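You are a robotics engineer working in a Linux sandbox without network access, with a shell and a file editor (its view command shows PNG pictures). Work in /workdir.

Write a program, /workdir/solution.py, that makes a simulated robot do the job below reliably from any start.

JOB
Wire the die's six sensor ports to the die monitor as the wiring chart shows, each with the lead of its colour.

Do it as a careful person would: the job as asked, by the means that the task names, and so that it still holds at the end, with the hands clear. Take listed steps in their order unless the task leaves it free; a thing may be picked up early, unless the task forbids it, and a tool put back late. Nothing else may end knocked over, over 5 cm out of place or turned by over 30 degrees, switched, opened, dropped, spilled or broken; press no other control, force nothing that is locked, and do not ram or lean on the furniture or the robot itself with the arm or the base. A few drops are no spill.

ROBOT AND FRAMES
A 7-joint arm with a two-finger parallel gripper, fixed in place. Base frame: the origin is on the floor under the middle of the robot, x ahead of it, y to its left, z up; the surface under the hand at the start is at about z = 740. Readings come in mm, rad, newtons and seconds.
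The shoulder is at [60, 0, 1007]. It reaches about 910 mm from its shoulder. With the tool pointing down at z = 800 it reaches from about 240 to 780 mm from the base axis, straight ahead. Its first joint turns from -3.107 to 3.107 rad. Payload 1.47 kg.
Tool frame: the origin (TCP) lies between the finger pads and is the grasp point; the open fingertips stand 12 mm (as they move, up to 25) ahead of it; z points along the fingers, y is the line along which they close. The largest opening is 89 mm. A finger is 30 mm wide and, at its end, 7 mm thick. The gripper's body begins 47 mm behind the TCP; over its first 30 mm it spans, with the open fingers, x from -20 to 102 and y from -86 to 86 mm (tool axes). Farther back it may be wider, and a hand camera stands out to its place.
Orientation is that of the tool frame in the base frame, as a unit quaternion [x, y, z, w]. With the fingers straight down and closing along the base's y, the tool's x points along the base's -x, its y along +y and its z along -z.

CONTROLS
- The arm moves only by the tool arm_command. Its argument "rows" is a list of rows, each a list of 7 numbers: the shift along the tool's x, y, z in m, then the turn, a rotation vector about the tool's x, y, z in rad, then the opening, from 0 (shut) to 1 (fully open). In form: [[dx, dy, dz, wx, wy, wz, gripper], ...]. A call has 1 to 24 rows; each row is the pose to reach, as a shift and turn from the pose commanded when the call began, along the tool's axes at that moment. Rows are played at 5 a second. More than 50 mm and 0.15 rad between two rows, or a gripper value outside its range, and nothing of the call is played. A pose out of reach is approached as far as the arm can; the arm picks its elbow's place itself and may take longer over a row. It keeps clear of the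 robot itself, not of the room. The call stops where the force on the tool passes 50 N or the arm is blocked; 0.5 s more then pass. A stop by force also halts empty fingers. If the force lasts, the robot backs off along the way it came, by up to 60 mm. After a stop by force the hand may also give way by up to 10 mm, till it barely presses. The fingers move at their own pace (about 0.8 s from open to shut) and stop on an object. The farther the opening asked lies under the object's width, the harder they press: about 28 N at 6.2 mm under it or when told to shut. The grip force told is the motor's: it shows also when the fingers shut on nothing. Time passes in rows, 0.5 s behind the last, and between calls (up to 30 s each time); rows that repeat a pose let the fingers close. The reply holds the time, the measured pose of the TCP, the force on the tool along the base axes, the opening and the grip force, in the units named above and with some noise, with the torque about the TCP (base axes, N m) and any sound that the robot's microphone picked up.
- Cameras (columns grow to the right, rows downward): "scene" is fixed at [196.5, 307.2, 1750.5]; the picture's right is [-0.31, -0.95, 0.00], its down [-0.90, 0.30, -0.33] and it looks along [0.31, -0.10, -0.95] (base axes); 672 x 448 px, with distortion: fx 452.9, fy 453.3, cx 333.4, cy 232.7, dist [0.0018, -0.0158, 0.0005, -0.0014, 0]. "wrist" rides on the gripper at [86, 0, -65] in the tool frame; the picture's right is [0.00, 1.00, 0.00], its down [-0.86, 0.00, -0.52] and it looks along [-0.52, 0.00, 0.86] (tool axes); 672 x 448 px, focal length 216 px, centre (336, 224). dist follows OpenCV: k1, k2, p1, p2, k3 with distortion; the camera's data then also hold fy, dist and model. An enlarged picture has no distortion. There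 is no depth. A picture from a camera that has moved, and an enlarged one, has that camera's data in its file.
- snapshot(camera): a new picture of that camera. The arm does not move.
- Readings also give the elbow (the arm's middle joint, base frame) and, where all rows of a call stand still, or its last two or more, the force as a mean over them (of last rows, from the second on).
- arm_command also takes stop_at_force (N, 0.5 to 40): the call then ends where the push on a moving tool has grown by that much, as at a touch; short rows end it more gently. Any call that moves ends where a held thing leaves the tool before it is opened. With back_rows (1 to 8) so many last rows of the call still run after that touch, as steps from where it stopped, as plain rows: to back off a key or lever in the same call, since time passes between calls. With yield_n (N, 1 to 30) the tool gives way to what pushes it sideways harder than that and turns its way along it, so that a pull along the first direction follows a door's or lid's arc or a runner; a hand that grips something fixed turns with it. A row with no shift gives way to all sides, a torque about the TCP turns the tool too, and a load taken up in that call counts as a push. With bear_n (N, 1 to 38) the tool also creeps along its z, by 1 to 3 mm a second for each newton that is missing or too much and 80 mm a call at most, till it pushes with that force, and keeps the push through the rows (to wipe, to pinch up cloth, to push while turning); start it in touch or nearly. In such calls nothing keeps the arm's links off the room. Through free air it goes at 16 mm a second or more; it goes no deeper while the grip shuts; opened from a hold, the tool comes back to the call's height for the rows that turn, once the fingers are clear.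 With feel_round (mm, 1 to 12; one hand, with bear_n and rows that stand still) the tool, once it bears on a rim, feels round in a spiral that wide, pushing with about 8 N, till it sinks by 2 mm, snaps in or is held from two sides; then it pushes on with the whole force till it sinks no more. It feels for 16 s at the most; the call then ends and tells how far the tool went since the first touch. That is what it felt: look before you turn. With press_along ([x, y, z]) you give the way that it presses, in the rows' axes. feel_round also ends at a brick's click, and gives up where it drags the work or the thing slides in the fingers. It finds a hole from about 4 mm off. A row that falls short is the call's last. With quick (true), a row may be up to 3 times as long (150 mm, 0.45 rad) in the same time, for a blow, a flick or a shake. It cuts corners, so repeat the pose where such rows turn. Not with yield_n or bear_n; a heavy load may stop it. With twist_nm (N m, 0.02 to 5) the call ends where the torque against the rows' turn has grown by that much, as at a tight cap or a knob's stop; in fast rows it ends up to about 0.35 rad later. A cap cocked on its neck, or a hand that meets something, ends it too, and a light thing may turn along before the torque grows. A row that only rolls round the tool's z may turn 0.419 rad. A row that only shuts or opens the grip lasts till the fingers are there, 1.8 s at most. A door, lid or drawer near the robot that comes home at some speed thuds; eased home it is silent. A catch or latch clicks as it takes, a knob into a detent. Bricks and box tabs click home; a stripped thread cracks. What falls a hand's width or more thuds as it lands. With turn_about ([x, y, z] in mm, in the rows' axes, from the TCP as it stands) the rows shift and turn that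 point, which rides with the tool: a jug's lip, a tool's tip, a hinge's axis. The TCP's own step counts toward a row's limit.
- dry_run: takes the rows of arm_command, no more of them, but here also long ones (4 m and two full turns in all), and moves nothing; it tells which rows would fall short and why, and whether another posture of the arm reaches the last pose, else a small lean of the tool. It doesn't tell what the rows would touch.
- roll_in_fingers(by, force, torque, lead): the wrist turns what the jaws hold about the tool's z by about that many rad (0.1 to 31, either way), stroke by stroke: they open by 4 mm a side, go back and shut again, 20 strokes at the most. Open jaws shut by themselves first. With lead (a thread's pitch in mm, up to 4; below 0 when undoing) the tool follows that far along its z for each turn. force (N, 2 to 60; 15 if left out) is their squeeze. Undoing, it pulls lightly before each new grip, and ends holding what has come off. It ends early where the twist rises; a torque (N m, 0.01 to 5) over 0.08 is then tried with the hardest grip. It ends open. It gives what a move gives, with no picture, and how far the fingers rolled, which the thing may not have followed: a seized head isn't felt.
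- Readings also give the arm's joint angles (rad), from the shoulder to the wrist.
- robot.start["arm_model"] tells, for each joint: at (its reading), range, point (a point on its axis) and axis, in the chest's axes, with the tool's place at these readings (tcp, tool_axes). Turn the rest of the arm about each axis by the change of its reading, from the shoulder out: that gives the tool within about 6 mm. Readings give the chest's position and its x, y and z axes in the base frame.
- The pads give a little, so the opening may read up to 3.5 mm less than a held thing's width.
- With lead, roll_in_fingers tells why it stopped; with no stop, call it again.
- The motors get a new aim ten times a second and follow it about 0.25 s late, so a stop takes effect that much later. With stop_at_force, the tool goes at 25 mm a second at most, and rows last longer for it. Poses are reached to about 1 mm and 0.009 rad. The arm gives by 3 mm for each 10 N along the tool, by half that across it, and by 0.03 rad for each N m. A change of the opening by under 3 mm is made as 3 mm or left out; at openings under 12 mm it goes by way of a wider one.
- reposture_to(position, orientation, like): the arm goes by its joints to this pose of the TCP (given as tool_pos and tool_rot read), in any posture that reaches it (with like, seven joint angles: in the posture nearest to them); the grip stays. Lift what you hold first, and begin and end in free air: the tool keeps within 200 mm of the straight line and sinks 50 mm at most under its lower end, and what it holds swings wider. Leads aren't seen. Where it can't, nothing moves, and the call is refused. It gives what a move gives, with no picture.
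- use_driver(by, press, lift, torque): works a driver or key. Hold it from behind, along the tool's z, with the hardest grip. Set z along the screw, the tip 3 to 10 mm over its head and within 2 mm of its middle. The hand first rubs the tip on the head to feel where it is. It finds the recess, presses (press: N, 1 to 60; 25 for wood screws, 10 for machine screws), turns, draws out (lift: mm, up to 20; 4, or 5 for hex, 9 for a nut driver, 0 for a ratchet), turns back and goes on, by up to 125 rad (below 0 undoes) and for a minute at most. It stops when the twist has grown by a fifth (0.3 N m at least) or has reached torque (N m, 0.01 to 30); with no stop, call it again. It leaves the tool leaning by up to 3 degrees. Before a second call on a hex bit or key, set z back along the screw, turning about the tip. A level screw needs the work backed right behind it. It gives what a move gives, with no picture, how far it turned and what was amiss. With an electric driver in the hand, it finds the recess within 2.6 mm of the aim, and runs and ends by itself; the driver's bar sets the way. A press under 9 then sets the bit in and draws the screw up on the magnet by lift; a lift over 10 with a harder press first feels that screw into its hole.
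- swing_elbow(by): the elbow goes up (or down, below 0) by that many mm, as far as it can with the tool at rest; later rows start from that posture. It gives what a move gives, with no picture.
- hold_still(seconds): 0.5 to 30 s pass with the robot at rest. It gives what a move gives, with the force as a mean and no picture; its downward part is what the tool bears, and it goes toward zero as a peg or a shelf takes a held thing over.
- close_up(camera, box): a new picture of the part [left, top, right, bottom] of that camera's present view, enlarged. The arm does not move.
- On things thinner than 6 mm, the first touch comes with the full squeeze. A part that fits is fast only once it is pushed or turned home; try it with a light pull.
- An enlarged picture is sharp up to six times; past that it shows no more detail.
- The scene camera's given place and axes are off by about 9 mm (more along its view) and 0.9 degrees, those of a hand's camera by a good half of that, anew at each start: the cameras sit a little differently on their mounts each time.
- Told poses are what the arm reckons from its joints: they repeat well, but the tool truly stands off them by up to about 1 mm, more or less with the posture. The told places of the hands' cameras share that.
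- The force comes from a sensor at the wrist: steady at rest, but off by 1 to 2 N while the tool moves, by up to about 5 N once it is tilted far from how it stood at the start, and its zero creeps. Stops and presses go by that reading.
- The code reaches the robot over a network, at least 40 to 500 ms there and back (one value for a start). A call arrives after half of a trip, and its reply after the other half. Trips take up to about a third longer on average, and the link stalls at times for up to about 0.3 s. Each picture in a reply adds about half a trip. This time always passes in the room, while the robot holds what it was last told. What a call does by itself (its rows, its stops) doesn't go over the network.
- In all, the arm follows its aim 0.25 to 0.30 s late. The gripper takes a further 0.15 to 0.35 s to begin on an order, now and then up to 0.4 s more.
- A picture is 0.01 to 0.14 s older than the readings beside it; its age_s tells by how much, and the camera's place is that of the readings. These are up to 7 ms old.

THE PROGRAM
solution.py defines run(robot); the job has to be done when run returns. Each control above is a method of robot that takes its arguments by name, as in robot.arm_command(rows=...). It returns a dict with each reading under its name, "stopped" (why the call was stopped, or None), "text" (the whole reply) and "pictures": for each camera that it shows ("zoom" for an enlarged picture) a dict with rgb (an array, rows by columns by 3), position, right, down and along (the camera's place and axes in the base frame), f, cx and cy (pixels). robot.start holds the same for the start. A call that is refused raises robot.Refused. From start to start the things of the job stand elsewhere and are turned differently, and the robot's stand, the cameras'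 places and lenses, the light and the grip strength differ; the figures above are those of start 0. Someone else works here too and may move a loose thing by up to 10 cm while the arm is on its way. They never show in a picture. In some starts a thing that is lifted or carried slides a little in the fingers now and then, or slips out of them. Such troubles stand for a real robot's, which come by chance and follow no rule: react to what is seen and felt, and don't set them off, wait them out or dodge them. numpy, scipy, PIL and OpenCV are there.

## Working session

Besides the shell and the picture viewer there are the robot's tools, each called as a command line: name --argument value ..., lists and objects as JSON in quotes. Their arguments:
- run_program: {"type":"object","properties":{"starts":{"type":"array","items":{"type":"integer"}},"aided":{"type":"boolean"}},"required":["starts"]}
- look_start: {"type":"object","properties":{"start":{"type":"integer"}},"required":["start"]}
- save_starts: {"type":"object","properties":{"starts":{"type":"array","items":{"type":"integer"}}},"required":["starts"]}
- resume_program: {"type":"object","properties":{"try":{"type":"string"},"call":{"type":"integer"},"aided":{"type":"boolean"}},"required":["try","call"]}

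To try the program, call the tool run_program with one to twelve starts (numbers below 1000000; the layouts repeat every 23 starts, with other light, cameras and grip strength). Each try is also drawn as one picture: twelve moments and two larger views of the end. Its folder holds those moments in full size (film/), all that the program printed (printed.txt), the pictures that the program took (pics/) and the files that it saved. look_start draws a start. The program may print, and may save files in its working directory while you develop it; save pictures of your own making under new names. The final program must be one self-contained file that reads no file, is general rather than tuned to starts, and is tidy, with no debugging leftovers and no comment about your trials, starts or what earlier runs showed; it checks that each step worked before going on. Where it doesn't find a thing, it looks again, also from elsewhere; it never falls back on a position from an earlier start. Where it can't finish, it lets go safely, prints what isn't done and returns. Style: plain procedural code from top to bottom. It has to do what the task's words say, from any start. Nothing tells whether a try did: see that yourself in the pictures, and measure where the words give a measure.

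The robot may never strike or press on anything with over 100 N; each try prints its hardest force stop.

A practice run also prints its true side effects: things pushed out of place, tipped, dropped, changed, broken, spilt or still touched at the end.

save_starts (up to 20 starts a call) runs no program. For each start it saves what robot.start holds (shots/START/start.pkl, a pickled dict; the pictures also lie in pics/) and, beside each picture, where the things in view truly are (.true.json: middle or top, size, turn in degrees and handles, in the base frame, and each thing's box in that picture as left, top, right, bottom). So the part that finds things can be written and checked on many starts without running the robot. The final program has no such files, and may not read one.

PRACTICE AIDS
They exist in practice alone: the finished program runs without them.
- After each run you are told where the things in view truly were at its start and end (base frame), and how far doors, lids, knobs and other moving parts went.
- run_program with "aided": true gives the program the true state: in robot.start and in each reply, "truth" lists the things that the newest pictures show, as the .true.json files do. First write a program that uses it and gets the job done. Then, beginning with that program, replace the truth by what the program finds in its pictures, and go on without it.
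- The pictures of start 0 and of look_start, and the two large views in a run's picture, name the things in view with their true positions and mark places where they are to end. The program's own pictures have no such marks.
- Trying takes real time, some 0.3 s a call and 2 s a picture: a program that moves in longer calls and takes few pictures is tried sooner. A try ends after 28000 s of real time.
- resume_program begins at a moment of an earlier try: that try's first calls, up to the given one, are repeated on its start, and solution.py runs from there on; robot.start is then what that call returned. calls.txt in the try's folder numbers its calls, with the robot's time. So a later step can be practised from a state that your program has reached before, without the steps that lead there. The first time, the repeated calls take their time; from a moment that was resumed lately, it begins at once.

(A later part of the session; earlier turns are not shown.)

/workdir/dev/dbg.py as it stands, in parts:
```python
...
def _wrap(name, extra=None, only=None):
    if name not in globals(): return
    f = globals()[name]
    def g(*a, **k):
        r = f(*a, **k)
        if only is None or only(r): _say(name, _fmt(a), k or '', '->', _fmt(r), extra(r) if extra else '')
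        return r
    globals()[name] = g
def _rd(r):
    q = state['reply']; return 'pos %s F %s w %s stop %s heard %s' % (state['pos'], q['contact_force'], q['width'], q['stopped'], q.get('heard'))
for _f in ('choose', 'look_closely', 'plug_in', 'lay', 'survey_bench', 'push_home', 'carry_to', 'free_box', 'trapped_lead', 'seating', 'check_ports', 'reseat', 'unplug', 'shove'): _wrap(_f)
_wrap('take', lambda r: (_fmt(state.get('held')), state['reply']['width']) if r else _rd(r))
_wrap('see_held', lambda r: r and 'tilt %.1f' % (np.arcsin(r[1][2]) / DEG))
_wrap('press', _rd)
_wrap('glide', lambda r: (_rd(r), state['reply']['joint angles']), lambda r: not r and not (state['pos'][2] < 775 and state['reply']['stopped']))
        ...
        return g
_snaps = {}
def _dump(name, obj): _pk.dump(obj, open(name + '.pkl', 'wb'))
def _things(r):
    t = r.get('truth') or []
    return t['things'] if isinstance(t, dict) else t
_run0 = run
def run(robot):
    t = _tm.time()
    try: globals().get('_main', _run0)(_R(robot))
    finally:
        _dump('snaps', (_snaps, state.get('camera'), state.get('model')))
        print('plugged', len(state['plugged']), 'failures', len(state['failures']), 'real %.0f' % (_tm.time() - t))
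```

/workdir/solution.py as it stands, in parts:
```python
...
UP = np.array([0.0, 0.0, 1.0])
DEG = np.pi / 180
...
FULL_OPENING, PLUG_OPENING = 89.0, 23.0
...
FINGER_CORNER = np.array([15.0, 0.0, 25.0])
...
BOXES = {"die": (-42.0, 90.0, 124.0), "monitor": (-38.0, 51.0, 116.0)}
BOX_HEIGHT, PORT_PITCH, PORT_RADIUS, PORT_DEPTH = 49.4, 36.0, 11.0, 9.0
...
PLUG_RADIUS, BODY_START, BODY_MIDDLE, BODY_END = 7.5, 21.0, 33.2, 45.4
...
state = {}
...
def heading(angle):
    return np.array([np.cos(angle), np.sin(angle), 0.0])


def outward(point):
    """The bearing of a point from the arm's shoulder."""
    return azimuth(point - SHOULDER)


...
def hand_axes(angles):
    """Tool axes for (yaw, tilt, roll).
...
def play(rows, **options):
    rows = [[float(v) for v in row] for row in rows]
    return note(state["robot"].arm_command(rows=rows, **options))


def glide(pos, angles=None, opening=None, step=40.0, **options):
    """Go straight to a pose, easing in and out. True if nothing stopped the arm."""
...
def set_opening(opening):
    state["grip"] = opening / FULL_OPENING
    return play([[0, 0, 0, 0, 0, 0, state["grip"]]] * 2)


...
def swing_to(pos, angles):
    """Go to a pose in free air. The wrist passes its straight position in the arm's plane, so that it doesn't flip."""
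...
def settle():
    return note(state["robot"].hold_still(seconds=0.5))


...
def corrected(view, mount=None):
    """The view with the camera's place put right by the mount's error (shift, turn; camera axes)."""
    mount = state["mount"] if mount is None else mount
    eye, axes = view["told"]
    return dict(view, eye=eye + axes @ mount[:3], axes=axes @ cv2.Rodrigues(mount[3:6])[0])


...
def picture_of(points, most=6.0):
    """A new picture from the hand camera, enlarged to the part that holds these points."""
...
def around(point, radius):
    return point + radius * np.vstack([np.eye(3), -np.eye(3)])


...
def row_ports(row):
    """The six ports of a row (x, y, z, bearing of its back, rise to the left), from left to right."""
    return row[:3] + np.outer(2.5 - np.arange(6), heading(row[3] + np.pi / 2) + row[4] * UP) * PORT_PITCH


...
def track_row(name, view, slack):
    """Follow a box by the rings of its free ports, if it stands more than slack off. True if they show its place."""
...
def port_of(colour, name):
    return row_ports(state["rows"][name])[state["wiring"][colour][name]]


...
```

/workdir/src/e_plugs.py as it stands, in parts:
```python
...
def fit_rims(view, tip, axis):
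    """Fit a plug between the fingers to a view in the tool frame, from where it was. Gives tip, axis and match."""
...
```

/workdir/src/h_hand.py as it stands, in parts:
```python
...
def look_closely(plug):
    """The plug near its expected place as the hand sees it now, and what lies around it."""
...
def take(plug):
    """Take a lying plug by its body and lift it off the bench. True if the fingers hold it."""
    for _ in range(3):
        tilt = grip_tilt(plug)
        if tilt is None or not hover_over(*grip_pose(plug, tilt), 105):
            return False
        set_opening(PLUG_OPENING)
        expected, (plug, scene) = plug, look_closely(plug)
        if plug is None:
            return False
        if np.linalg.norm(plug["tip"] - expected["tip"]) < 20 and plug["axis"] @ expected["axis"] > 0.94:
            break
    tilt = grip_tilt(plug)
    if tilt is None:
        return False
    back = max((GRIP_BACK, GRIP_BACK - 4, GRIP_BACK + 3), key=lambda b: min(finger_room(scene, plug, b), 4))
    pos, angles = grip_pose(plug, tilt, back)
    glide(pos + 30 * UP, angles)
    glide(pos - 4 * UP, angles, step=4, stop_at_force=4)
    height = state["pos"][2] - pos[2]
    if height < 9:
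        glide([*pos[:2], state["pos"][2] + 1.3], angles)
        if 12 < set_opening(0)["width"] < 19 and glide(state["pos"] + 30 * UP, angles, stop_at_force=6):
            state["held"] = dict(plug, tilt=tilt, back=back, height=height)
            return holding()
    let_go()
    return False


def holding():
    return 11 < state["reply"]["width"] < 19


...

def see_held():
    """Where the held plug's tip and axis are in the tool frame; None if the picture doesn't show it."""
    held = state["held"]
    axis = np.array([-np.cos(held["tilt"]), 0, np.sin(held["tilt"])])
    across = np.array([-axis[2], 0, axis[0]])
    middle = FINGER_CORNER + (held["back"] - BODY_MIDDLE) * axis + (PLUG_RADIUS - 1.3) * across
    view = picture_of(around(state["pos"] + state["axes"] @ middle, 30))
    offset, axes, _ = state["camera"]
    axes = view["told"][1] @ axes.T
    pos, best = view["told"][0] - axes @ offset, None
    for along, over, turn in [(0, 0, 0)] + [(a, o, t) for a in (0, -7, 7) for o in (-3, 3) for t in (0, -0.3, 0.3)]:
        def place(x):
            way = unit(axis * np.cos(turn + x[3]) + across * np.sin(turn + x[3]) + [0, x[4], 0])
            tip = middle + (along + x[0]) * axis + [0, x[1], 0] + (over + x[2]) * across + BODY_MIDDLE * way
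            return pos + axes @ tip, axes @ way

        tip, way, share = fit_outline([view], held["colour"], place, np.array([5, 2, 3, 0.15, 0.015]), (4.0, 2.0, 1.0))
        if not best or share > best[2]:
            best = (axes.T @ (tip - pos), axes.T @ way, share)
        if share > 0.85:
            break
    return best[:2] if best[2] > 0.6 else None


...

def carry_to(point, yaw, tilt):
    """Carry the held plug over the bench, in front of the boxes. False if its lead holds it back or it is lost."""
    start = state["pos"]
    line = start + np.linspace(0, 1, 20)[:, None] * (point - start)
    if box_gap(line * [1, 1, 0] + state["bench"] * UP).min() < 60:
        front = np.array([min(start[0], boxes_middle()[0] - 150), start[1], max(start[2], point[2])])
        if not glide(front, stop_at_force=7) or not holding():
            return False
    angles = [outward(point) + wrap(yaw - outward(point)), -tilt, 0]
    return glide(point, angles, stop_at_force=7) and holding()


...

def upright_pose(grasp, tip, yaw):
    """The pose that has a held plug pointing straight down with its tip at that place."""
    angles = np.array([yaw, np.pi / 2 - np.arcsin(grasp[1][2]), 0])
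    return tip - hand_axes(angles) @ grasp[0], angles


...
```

View /workdir/pics/v.png

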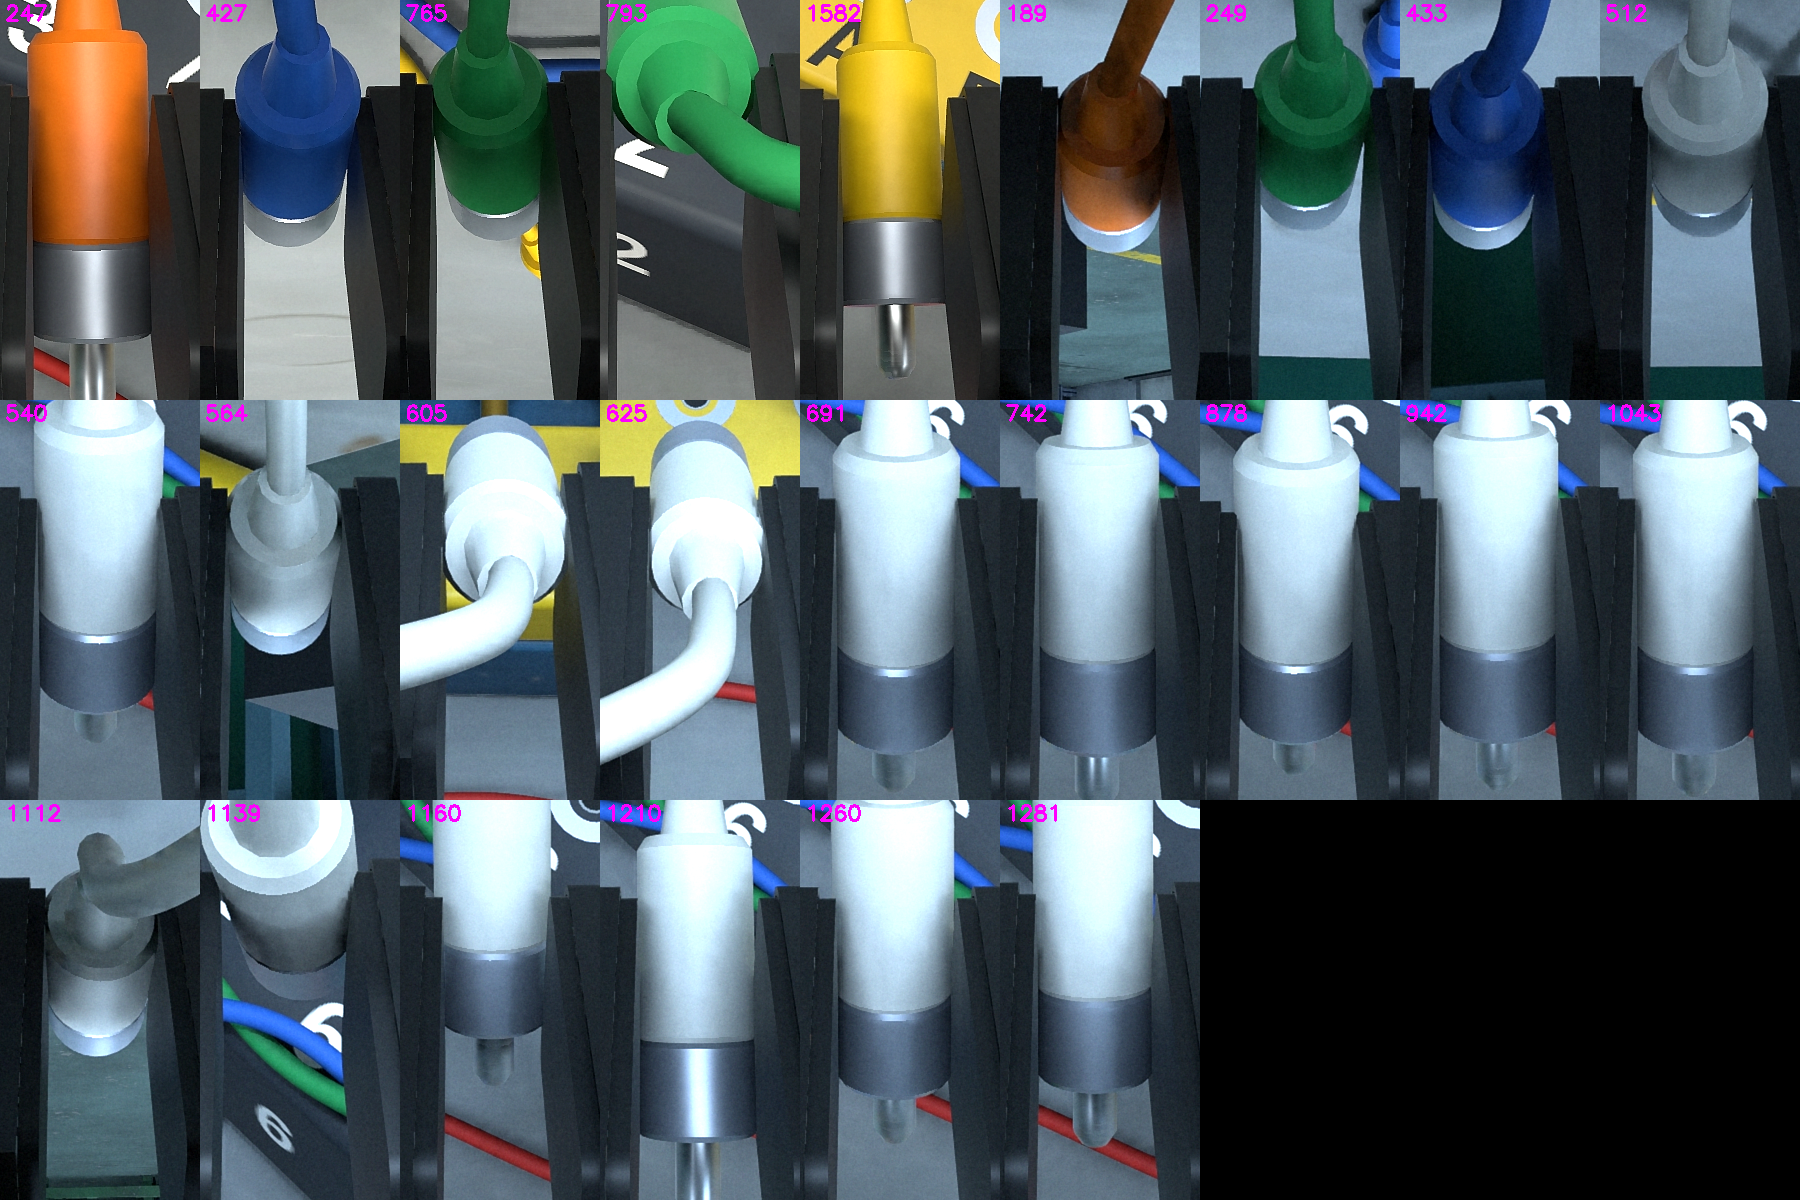

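```bash
cd /workdir && for s in 8 10; do grep -E "REFUSED|HEARD|hop |survey_ports|calibrate|track_row|take.*False|carry_to.*False|plug_in.*True|press.*True" runs/014_start$s/log.txt | cut -c1-210 | head -40; echo; done; grep -h " glide " runs/014_start*/log.txt | grep -v "'stop_at_force': 4" | cut -c1-170 | head -20
```

```text
25 38s calibrate ((view, view, view, view, view, view, view, view))  -> 0.42 
25 38s calibrate ((view, view, view, view, view, view, view, view))  -> 0.43 
25 38s survey_ports ()  -> True ('[-4.8  2.4 -6.2 -0.1  0.1  0.9]', '([650.6  44.2 788.7 -14.    0.1], [657.3 319.  789.7   8.4  -0.7])')
30 43s track_row (die, view, 8.00)  -> False ([650.6  44.2 788.7  -0.2   0. ], [657.3 319.  789.7   0.1  -0. ])
30 43s track_row (monitor, view, 8.00)  -> False ([650.6  44.2 788.7  -0.2   0. ], [657.3 319.  789.7   0.1  -0. ])
317 695s press (([-25.9   0.6  31.2], [-0.95  0.    0.31]), 18) {'feel_round': 5} -> True pos [635.  324.3 814.8] F [1.8, 0.3, -0.2] w 14.8 stop stopped in row 8: it sank and bears again, or is held from two si
321 704s plug_in (monitor)  -> True 
408 884s press (([-27.4   0.5  28.3], [-0.97 -0.    0.26]), 18) {'feel_round': 5} -> True pos [608.3 -44.  817.1] F [-0.6, -1.0, 0.7] w 14.8 stop stopped in row 8: it sank and bears again, or is held from two s
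412 893s plug_in (die)  -> True 
880 1916s press (([-28.    0.6  39.5], [-0.91 -0.    0.41]), 20)  -> True pos [628.1 358.6 814.7] F [-5.0, -3.8, 18.0] w 14.8 stop None heard snap
890 1933s plug_in (monitor)  -> True 
916 1984s press (([-23.6   4.1  35.3], [-0.91  0.09  0.41]), 18) {'feel_round': 5} -> True pos [624.1  23.  817.5] F [-0.5, -0.5, 1.5] w 14.8 stop stopped in row 8: it sank and bears again, or is held from two 
920 1994s plug_in (die)  -> True 

25 34s calibrate ((view, view, view, view, view, view, view, view))  -> 0.12 
25 34s calibrate ((view, view, view, view, view, view, view, view))  -> 0.11 
25 34s survey_ports ()  -> True ('[-4.1 -3.6 -3.9  0.5  0.2  0.2]', '([626.5  79.6 789.6   1.6   0.2], [659.4 366.6 789.6 -14.9  -0. ])')
30 39s track_row (die, view, 8.00)  -> False ([626.5  79.6 789.6   0.    0. ], [659.4 366.6 789.6  -0.3  -0. ])
30 39s track_row (monitor, view, 8.00)  -> False ([626.5  79.6 789.6   0.    0. ], [659.4 366.6 789.6  -0.3  -0. ])
132 251s press (([-27.5   1.   39.2], [-0.9  -0.    0.43]), 18) {'feel_round': 5} -> True pos [641.8 378.5 818.8] F [1.2, -0.6, -0.4] w 14.7 stop stopped in row 8: it sank and bears again, or is held from two s
136 259s plug_in (monitor)  -> True 
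200 369s press (([-23.7   1.3  35.6], [-0.9   0.    0.44]), 18) {'feel_round': 5} -> True pos [607.3 -11.  821.1] F [1.1, -1.4, 0.0] w 14.7 stop stopped in row 8: it sank and bears again, or is held from two si
204 377s plug_in (die)  -> True 
230 425s press (([-24.8   0.2  37.4], [-0.9  -0.03  0.44]), 18) {'feel_round': 5} -> True pos [604.6  58.7 818.8] F [1.5, -1.0, 0.0] w 14.7 stop stopped in row 8: it sank and bears again, or is held from two si
234 434s plug_in (die)  -> True 
261 484s press (([-26.    0.8  40.8], [-0.92 -0.    0.39]), 18) {'feel_round': 5} -> True pos [649.5 413.4 814.2] F [0.2, -1.3, 0.7] w 14.7 stop stopped in row 8: it sank and bears again, or is held from two si
265 492s plug_in (monitor)  -> True 
792 1549s track_row (die, view, 0.00)  -> False ([626.8  79.4 789.6   0.    0. ], [659.3 366.1 789.6  -0.3  -0. ])
821 1601s track_row (die, view, 0.00)  -> False ([626.8  79.4 789.6   0.    0. ], [659.3 366.1 789.6  -0.3  -0. ])
828 1629s press (([-33.1  -1.1  40.6], [-0.94 -0.06  0.34]), 20)  -> True pos [605.8  25.4 814.4] F [-3.9, -4.0, 18.9] w 14.7 stop None heard snap
836 1642s plug_in (die)  -> True 
1068 2089s take (<white [384.1 316.5 747.7] -173 sco=1.04>)  -> False pos [430.1 343.6 875.8] F [-0.4, -0.1, -0.5] w 26.9 stop None heard None

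160 299s glide ([607.3  -5.5 828.1], [-0.02  1.12  0.  ]) {'stop_at_force': 6} -> False ("pos [606.7  -4.9 831.9] F [0.7, -1.3, -0.2] w 14.7 stop stopped in row 2: the fo
334 641s glide ([605.3 166.2 827.8], [0.29 1.18 0.  ]) {'stop_at_force': 6} -> False ("pos [605.7 166.6 830. ] F [0.8, -0.8, 0.1] w 14.7 stop stopped in row 2: the force 
```

```bash
cd /workdir && python3 - <<'E'
p='src/h_hand.py'; s=open(p).read()
a=s.index('def see_held():'); b=s.index('def carry_to(')
s=s[:a]+'''def see_held():
    """Look where the held plug sits in the fingers. True if it can be pushed home like that."""
    tip, axis = state["held"]["grasp"]
    view = picture_of(around(state["pos"] + state["axes"] @ (tip - BODY_MIDDLE * axis), 30))
    tip, axis, match = fit_rims(corrected(dict(view, told=state["camera"][:2])), tip, axis)
    if match < 0.54:
        return False
    state["held"].update(grasp=(tip, axis), match=match)
    spare = (tip - FINGER_CORNER * [-1, 0, 1]) @ axis - PORT_DEPTH
    return 10 * DEG < np.arcsin(axis[2]) < 40 * DEG and spare > 2


'''+s[b:]
s=s.replace('''            state["held"] = dict(plug, tilt=tilt, back=back, height=height)
''','''            axis, under = (np.array([-np.cos(t), 0, np.sin(t)]) for t in (tilt, tilt + np.pi / 2))
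            tip = FINGER_CORNER + back * axis + (height + 1.5 - PLUG_RADIUS) * under
            state["held"] = {"colour": plug["colour"], "tilt": tilt, "grasp": (tip, axis)}
''')
a=s.index('def upright_pose(')
s=s[:a]+'''def upright_pose(tip, yaw):
    """The pose that has the held plug pointing straight down with its tip at that place."""
    place, axis = state["held"]["grasp"]
    angles = np.array([yaw, np.pi / 2 - np.arcsin(axis[2]), 0])
    return tip - hand_axes(angles) @ place, angles


def held_tip():
    return state["pos"] + state["axes"] @ state["held"]["grasp"][0]


def port_yaw(name, port):
    """The bearing from which the hand comes to a port: near the arm's own, and between the port's neighbours."""
    return np.clip(outward(port), state["rows"][name][3] - 28 * DEG, state["rows"][name][3] + 28 * DEG)


def stand_off(port):
    """Go to where the hand waits in front of a port."""
    return any(swing_to(*upright_pose(port - back * heading(outward(port)) + height * UP, outward(port)))
               for back, height in ((70, 60), (50, 70), (30, 85)))


def press(force, **options):
    """Push the held plug along its axis. True if it clicks."""
    rows = [[0, 0, 0, 0, 0, 0, state["grip"]]] * 8
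    heard = str(play(rows, bear_n=force, press_along=state["held"]["grasp"][1].tolist(), **options).get("heard"))
    return "snap" in heard or "click" in heard


def unload():
    """Lift the hand until it no longer presses down."""
    for _ in range(4):
        force = settle()["contact_force"][2] - state["weight"]
        if force < 2.5:
            return
        glide(state["pos"] + min(0.45 * force, 8) * UP)


def push_home(port):
    """Push the held plug, which hangs just over a port, into it. True if it has clicked in."""
    state["weight"] = settle()["contact_force"][2]
    clicked = press(18, feel_round=5)
    for force in (20, 26):
        if not clicked and port[2] - held_tip()[2] > 3 and holding():
            clicked = press(force)
    unload()
    return clicked


def leave_port():
    """Let go of a plug that stands in its port, and draw the hand back and up."""
    set_opening(PLUG_OPENING)
    glide(state["pos"] - 35 * state["axes"][:, 2], stop_at_force=8)
    glide(state["pos"] - 45 * heading(state["angles"][0]) + 45 * UP, stop_at_force=8)


def plug_in(name):
    """Bring the held plug to its port in a box and push it in. Where that fails, the hand comes back with it."""
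    colour = state["held"]["colour"]
    port = port_of(colour, name)
    before = port - 180 * heading(outward(port)) + 75 * UP
    if not carry_to(before, outward(port), 10 * DEG):
        return False
    for _ in range(3):
        if not stand_off(port) or not holding():
            break
        settle()
        track_row(name, picture_of(around(port, 110)), 0.0)
        port = port_of(colour, name)
        if not see_held():
            break
        yaw = port_yaw(name, port)
        glide(*upright_pose(port - 45 * heading(yaw) + 25 * UP, yaw))
        if (glide(*upright_pose(port + 14 * UP, yaw), stop_at_force=10) and holding()
                and glide(*upright_pose(port + 4 * UP, yaw), stop_at_force=6) and push_home(port)):
            state["plugged"].add((colour, name))
            leave_port()
            return True
        glide(state["pos"] + 25 * UP, stop_at_force=10)
        glide(state["pos"] - 45 * heading(yaw) + 15 * UP)
    swing_to(before, np.array([outward(port), -10 * DEG, 0]))
    return False


'''
open(p,'w').write(s)
p='dev/dbg.py'; s=open(p).read()
s=s.replace('''_wrap('see_held', lambda r: r and 'tilt %.1f' % (np.arcsin(r[1][2]) / DEG))''','''_wrap('see_held', lambda r: '%s tilt %.1f match %.2f' % (state['held']['grasp'][0], np.arcsin(state['held']['grasp'][1][2]) / DEG, state['held'].get('match', 0)))''')
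s=s.replace('''_wrap('press', _rd)''','''_wrap('press', lambda r: 'tip-port %s ' % (held_tip() - min((p for n in BOXES for p in row_ports(state['rows'][n])), key=lambda p: np.linalg.norm(p - held_tip()))) + _rd(r))''')
s=s.replace('''state['pos'], q['contact_force'], q['width'], q['stopped'], q.get('heard'))''','''state['pos'], q['contact_force'], q['width'], str(q['stopped'])[8:60], q.get('heard'))''')
s=s.replace('''_snaps = {}''','''_snaps = {}
_bad = [0]
class _Abort(Exception): pass
def _count(name):
    f = globals()[name]
    def g(*a, **k):
        r = f(*a, **k)
        if not r:
            _bad[0] += 1
            if _bad[0] >= globals().get('_MAXBAD', 5): raise _Abort
        return r
    globals()[name] = g
for _f in ('take', 'plug_in', 'lay'): _count(_f)''')
s=s.replace('''    finally:
''','''    except _Abort: print('aborted')
    finally:
''')
s=s.replace('''print('plugged', len(state['plugged']), 'failures', len(state['failures']), ''','''print('plugged', len(state['plugged']), 'bad', _bad[0], ''')
open(p,'w').write(s)
E
cat src/*.py dev/dbg.py > solution.py && python3 -c "import ast;ast.parse(open('solution.py').read())"; nproc
```

```text
2
```

run_program --starts '[8,10,0,2]'

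```text
start 8: the program ran to its end; ended at 734 s after 373 calls; force stops 0; side effects: none; picture: runs/015_start8/film.png
truly, at the start (base frame, mm): yellow lead middle [486.0, 180.0, 743.0]; yellow plug middle [486.0, 452.0, 747.0], turned 0.0 degrees; yellow plug middle [486.0, -92.0, 747.0], turned -180.0 degrees; blue lead middle [365.0, 168.0, 743.0]; blue plug middle [367.0, 420.0, 747.0], turned 180.0 degrees; blue plug middle [364.0, -84.0, 747.0], turned -1.0 degrees; red lead middle [570.0, 152.0, 743.0]; red plug middle [578.0, 424.0, 747.0], turned -2.0 degrees; red plug middle [559.0, -119.0, 747.0], turned 178.0 degrees; green lead middle [450.0, 169.0, 743.0]; green plug middle [449.0, 420.0, 747.0], turned 0.0 degrees; green plug middle [450.0, -83.0, 747.0], turned -179.0 degrees; white lead middle [550.0, 301.0, 743.0]; white plug middle [562.0, 553.0, 747.0], turned -3.0 degrees; white plug middle [538.0, 50.0, 747.0], turned 178.0 degrees; orange lead middle [420.0, 222.0, 743.0]
truly, at the end (base frame, mm): yellow lead middle [629.0, 113.0, 804.0]; yellow plug middle [660.0, 300.0, 809.0], turned 19.0 degrees; yellow plug middle [536.0, -125.0, 748.0], turned 165.0 degrees; blue lead middle [700.0, 270.0, 891.0]; blue plug middle [645.0, 408.0, 809.0], turned 103.0 degrees; blue plug middle [665.0, 95.0, 808.0], turned -168.0 degrees; red lead middle [570.0, 152.0, 743.0]; red plug middle [578.0, 424.0, 748.0], turned -2.0 degrees; red plug middle [559.0, -119.0, 747.0], turned 178.0 degrees; green lead middle [678.0, 209.0, 894.0]; green plug middle [650.0, 372.0, 808.0], turned 100.0 degrees; green plug middle [648.0, 25.0, 808.0], turned -174.0 degrees; white lead middle [617.0, 436.0, 801.0]; white plug middle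 [526.0, 650.0, 748.0], turned 23.0 degrees; white plug middle [666.0, 265.0, 808.0], turned -168.0 degrees; orange lead middle [678.0, 136.0, 889.0]
aborted
plugged 8 bad 5 real 390

start 10: the program ran to its end; ended at 1309 s after 658 calls; force stops 0; side effects: ds red lead b is still touched; picture: runs/015_start10/film.png
truly, at the start (base frame, mm): yellow lead middle [489.0, 328.0, 743.0]; yellow plug middle [508.0, 599.0, 747.0], turned -4.0 degrees; yellow plug middle [469.0, 57.0, 747.0], turned 176.0 degrees; blue lead middle [432.0, 339.0, 743.0]; blue plug middle [433.0, 591.0, 747.0], turned 180.0 degrees; blue plug middle [431.0, 87.0, 747.0], turned 0.0 degrees; red lead middle [562.0, 209.0, 743.0]; red plug middle [558.0, 481.0, 747.0], turned 1.0 degrees; red plug middle [564.0, -63.0, 747.0], turned -179.0 degrees; green lead middle [451.0, 208.0, 743.0]; green plug middle [458.0, 459.0, 747.0], turned -2.0 degrees; green plug middle [443.0, -44.0, 747.0], turned 179.0 degrees; white lead middle [506.0, 227.0, 743.0]; white plug middle [505.0, 478.0, 747.0], turned 0.0 degrees; white plug middle [508.0, -25.0, 747.0], turned -179.0 degrees; orange lead middle [394.0, 219.0, 743.0]
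truly, at the end (base frame, mm): yellow lead middle [649.0, 325.0, 862.0]; yellow plug middle [652.0, 347.0, 808.0], turned 63.0 degrees; yellow plug middle [625.0, 169.0, 808.0], turned -163.0 degrees; blue lead middle [696.0, 301.0, 893.0]; blue plug middle [678.0, 452.0, 808.0], turned 70.0 degrees; blue plug middle [626.0, 133.0, 808.0], turned -164.0 degrees; red lead middle [606.0, 145.0, 822.0]; red plug middle [636.0, 277.0, 808.0], turned 23.0 degrees; red plug middle [445.0, 66.0, 846.0], turned -42.0 degrees; green lead middle [680.0, 235.0, 890.0]; green plug middle [669.0, 417.0, 808.0], turned 1.0 degrees; green plug middle [627.0, 61.0, 809.0], turned -165.0 degrees; white lead middle [678.0, 177.0, 910.0]; white plug middle [645.0, 312.0, 809.0], turned 72.0 degrees; white plug middle [628.0, 25.0, 808.0], turned 179.0 degrees; orange lead middle [659.0, 194.0, 850.0]
aborted
plugged 11 bad 5 real 909

start 0: the program ran to its end; ended at 1066 s after 549 calls; force stops 0; side effects: ds yellow lead b is still touched; picture: runs/015_start0/film.png
truly, at the start (base frame, mm): yellow lead middle [527.0, 75.0, 743.0]; yellow plug middle [537.0, 347.0, 747.0], turned -2.0 degrees; yellow plug middle [517.0, -196.0, 747.0], turned 178.0 degrees; blue lead middle [430.0, 137.0, 743.0]; blue plug middle [430.0, 389.0, 747.0], turned -180.0 degrees; blue plug middle [430.0, -114.0, 747.0], turned 0.0 degrees; red lead middle [655.0, 239.0, 743.0]; red plug middle [700.0, 507.0, 747.0], turned -10.0 degrees; red plug middle [608.0, -28.0, 747.0], turned 170.0 degrees; green lead middle [492.0, 265.0, 743.0]; green plug middle [482.0, 517.0, 747.0], turned 2.0 degrees; green plug middle [502.0, 14.0, 747.0], turned -177.0 degrees; white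 lead middle [590.0, 144.0, 743.0]; white plug middle [591.0, 396.0, 747.0], turned -1.0 degrees; white plug middle [589.0, -108.0, 747.0], turned -180.0 degrees; orange lead middle [476.0, 115.0, 743.0]
truly, at the end (base frame, mm): yellow lead middle [663.0, 94.0, 841.0]; yellow plug middle [704.0, 244.0, 809.0], turned 38.0 degrees; yellow plug middle [496.0, 56.0, 842.0], turned -83.0 degrees; blue lead middle [741.0, 207.0, 900.0]; blue plug middle [722.0, 350.0, 808.0], turned 96.0 degrees; blue plug middle [680.0, 44.0, 808.0], turned 178.0 degrees; red lead middle [654.0, 239.0, 743.0]; red plug middle [700.0, 507.0, 748.0], turned -10.0 degrees; red plug middle [609.0, -29.0, 748.0], turned 173.0 degrees; green lead middle [496.0, 265.0, 743.0]; green plug middle [487.0, 517.0, 748.0], turned -177.0 degrees; green plug middle [510.0, 14.0, 748.0], turned 3.0 degrees; white lead middle [590.0, 144.0, 743.0]; white plug middle [591.0, 396.0, 747.0], turned -1.0 degrees; white plug middle [589.0, -108.0, 747.0], turned -180.0 degrees; orange lead middle [698.0, 96.0, 836.0]
aborted
plugged 5 bad 5 real 790

start 2: the program ran to its end; ended at 1141 s after 626 calls; force stops 0; side effects: ds yellow lead b is still touched; picture: runs/015_start2/film.png
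truly, at the start (base frame, mm): yellow lead middle [429.0, 72.0, 744.0]; yellow plug middle [450.0, 341.0, 748.0], turned -178.0 degrees; yellow plug middle [428.0, -199.0, 747.0], turned -1.0 degrees; blue lead middle [327.0, 185.0, 743.0]; blue plug middle [315.0, 436.0, 747.0], turned -177.0 degrees; blue plug middle [339.0, -66.0, 747.0], turned 2.0 degrees; red lead middle [514.0, 108.0, 743.0]; red plug middle [516.0, 379.0, 747.0], turned -1.0 degrees; red plug middle [509.0, -164.0, 747.0], turned 179.0 degrees; green lead middle [396.0, 129.0, 743.0]; green plug middle [394.0, 381.0, 747.0], turned 0.0 degrees; green plug middle [398.0, -123.0, 747.0], turned -179.0 degrees; white lead middle [450.0, 163.0, 743.0]; white plug middle [425.0, 412.0, 747.0], turned -3.0 degrees; white plug middle [463.0, -87.0, 747.0], turned -176.0 degrees; orange lead middle [359.0, 107.0, 743.0]
truly, at the end (base frame, mm): yellow lead middle [521.0, 97.0, 807.0]; yellow plug middle [586.0, 246.0, 810.0], turned 6.0 degrees; yellow plug middle [389.0, 52.0, 842.0], turned 93.0 degrees; blue lead middle [635.0, 183.0, 853.0]; blue plug middle [589.0, 354.0, 810.0], turned 24.0 degrees; blue plug middle [576.0, 43.0, 809.0], turned 104.0 degrees; red lead middle [514.0, 108.0, 743.0]; red plug middle [516.0, 380.0, 748.0], turned 0.0 degrees; red plug middle [509.0, -164.0, 748.0], turned 179.0 degrees; green lead middle [648.0, 149.0, 850.0]; green plug middle [588.0, 316.0, 810.0], turned 95.0 degrees; green plug middle [695.0, 76.0, 747.0], turned 164.0 degrees; white lead middle [453.0, 163.0, 743.0]; white plug middle [416.0, 412.0, 748.0], turned 5.0 degrees; white plug middle [488.0, -86.0, 748.0], turned -174.0 degrees; orange lead middle [592.0, 98.0, 834.0]
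aborted
plugged 7 bad 5 real 939
```

```bash
cd /workdir && cat > dev/lg.sh <<'E'
#!/bin/bash
# condensed log
grep -vE "calibrate|read_chart|survey_bench|carry_to.*True|look_closely.*<.*<|push_home|track_row \(.*8.00" runs/$1/log.txt | sed -E "s/\{'feel_round': 5\}//; s/scene\([^)]*\)//; s/ sco=[0-9.]+//g; s/in row [0-9]+: //; s/the force on the tool changed by as much as?/force/; s/\('\{'colour.*//; s/\(\"\{'colour.*//; s/ +/ /g" | cut -c1-${2:-190}
E
chmod +x dev/lg.sh; dev/lg.sh 015_start8
```

```text
25 40s survey_ports () -> True ('[-4.6 2.3 -6. -0.1 0. 0.8]', '([650.6 44.2 788.7 -14. -0. ], [657.2 319.1 789.7 8.4 -0.7])')
38 56s choose () -> (<blue [361.9 -75.4 746.8] -90>, die) 
47 75s take (<blue [361.9 -75.4 746.8] -90>) -> True 
53 90s see_held () -> True [-28.9 0.6 39.3] tilt 24.7 match 0.82
58 103s press (18) -> True tip-port [ 7.2 -0.7 -9.6] pos [641.7 91.4 817.9] F [0.0, -0.3, 0.0] w 14.8 stop it sank and bears again, or is held from t heard snap
62 112s plug_in (die) -> True 
67 119s choose () -> (<blue [378.6 388.1 746.8] 142>, monitor) 
76 136s take (<blue [378.6 388.1 746.8] 142>) -> True 
82 149s see_held () -> True [-25.8 0.6 37.7] tilt 25.1 match 0.80
87 163s press (18) -> True tip-port [ 8.1 2.1 -9.7] pos [626.5 394.9 814.6] F [0.0, 0.2, 0.1] w 14.8 stop it sank and bears again, or is held from t heard snap
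91 172s plug_in (monitor) -> True 
96 179s choose () -> (<orange [427.7 488.4 746.8] 90>, monitor) 
105 197s take (<orange [427.7 488.4 746.8] 90>) -> True 
112 215s see_held () -> True [-27.6 0.6 39.2] tilt 25.0 match 0.82
117 227s press (18) -> True tip-port [ 6.4 0.5 -11.1] pos [635.6 324.6 817.3] F [0.3, 0.2, 0.1] w 14.8 stop it sank and bears again, or is held from t heard snap
121 236s plug_in (monitor) -> True 
126 243s choose () -> (<orange [414.3 -26.3 746.8] -135>, die) 
135 262s take (<orange [414.3 -26.3 746.8] -135>) -> True 
141 271s see_held () -> True [-30. 0.5 40.1] tilt 24.8 match 0.75
146 284s press (18) -> True tip-port [ 3.8 -1.6 -10.1] pos [605.2 -42.9 819.9] F [0.7, 0.0, 0.2] w 14.8 stop it sank and bears again, or is held from t heard snap
150 293s plug_in (die) -> True 
155 301s choose () -> (<green [448.1 -76.9 746.8] -90>, die) 
164 319s take (<green [448.1 -76.9 746.8] -90>) -> True 
170 330s see_held () -> True [-27.8 0.6 39. ] tilt 25.0 match 0.80
175 344s press (18) -> True tip-port [ 5.7 -1.7 -9.6] pos [624.3 24.1 817.6] F [0.2, 0.3, -0.1] w 14.8 stop it sank and bears again, or is held from t heard snap
179 352s plug_in (die) -> True 
184 360s choose () -> (<green [451.1 382.3 746.8] 127>, monitor) 
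193 377s take (<green [451.1 382.3 746.8] 127>) -> True 
199 389s see_held () -> True [-25.3 0.6 37.3] tilt 24.7 match 0.77
204 402s press (18) -> True tip-port [ 6.1 0.4 -10.1] pos [630.5 359.3 814.8] F [-0.1, -0.3, 0.6] w 14.8 stop it sank and bears again, or is held from t heard snap
208 411s plug_in (monitor) -> True 
213 419s choose () -> (<yellow [487. 446.5 746.8] 90>, monitor) 
222 437s take (<yellow [487. 446.5 746.8] 90>) -> True 
229 454s see_held () -> True [-27.5 0.5 38.5] tilt 24.8 match 0.83
234 479s press (18) -> False tip-port [ 6.7 0.5 -8.4] pos [644.8 291.3 822.1] F [-2.6, 5.6, 6.4] w 14.8 stop heard None
235 482s press (20) -> False tip-port [ 7.5 1.3 -8.4] pos [644.9 291.7 821.6] F [-7.9, 3.1, 19.8] w 14.8 stop heard None
236 484s press (26) -> False tip-port [ 8.8 1.7 -9.3] pos [645.9 292. 820.5] F [-8.8, 2.3, 25.2] w 14.8 stop heard None
250 500s see_held () -> True [-26. 0.5 33.9] tilt 19.8 match 0.83
255 513s press (18) -> True tip-port [ 3.2 -1.2 -9.9] pos [639.2 289.9 814.1] F [0.9, 0.3, -0.2] w 14.8 stop it sank and bears again, or is held from t heard snap
259 522s plug_in (monitor) -> True 
264 529s choose () -> (<yellow [ 533. -115.1 746.8] -113>, None) 
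270 542s glide ([ 538.1 -108.9 764.2], [ 1.3 -0.44 0. ]) {'step': 4, 'stop_at_force': 4} -> False ('pos [ 538.1 -108.3 782.4] F [-0.1, -0.4, 0.7] w 23.2 stop force heard None', [-0.005, 0.42
272 545s take (<yellow [ 533. -115.1 746.8] -113>) -> False pos [ 537.9 -108.7 873.8] F [0.2, -0.6, -0.7] w 27.2 stop heard None
277 552s choose () -> (<yellow [ 534.6 -118.6 746.8] -105>, die) 
283 564s glide ([ 537.8 -109.3 764.2], [ 1.31 -0.44 0. ]) {'step': 4, 'stop_at_force': 4} -> False ('pos [ 538.1 -108.9 782.3] F [0.1, -0.8, 0.9] w 23.6 stop force heard None', [-0.005, 0.42
285 567s take (<yellow [ 534.6 -118.6 746.8] -105>) -> False pos [ 537.3 -109.5 874. ] F [0.0, -0.6, -0.3] w 26.5 stop heard None
290 573s choose () -> (<yellow [ 534.6 -117.6 746.8] -105>, die) 
296 586s glide ([ 537.8 -109.3 764.2], [ 1.31 -0.44 0. ]) {'step': 4, 'stop_at_force': 4} -> False ('pos [ 537.6 -108.9 782.3] F [-0.2, -0.3, 0.3] w 23.2 stop force heard None', [-0.003, 0.4
298 589s take (<yellow [ 534.6 -117.6 746.8] -105>) -> False pos [ 537.7 -109.2 873.6] F [0.0, -0.4, -0.3] w 27.2 stop heard None
303 595s choose () -> (<white [558.1 548.3 746.8] 90>, None) 
312 613s take (<white [558.1 548.3 746.8] 90>) -> True 
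318 630s lay ([419.1 591.3 746.8], [-0.22 0.98 0. ]) -> True 
323 636s choose () -> (<white [540.6 113.4 746.8] -75>, monitor) 
332 654s take (<white [540.6 113.4 746.8] -75>) -> True 
338 665s see_held () -> True [-30.4 0.5 39.7] tilt 23.8 match 0.71
343 679s press (18) -> True tip-port [ 6. 0.5 -11.9] pos [644.4 255.3 818.9] F [0.3, 0.0, 0.5] w 14.8 stop it sank and bears again, or is held from t heard snap
347 688s plug_in (monitor) -> True 
352 695s choose () -> (<yellow [ 533.1 -116.1 746.8] -113>, None) 
358 708s glide ([ 537.8 -108.8 764.2], [ 1.31 -0.44 0. ]) {'step': 4, 'stop_at_force': 4} -> False ('pos [ 538. -108.4 782.2] F [-0.5, -0.6, 0.7] w 22.9 stop force heard None', [-0.01, 0.424
360 711s take (<yellow [ 533.1 -116.1 746.8] -113>) -> False pos [ 537.1 -107.7 873.3] F [-0.2, -0.6, -0.1] w 26.8 stop heard None
365 718s choose () -> (<yellow [ 533.1 -115.1 746.8] -113>, None) 
371 731s glide ([ 537.7 -109. 764.2], [ 1.31 -0.44 0. ]) {'step': 4, 'stop_at_force': 4} -> False ('pos [ 537.4 -109. 782.2] F [-0.4, 0.4, 1.3] w 23.2 stop force heard None', [-0.014, 0.424,
373 734s take (<yellow [ 533.1 -115.1 746.8] -113>) -> False pos [ 537. -109.1 873.5] F [-0.2, -0.5, 0.0] w 27.2 stop heard None
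```

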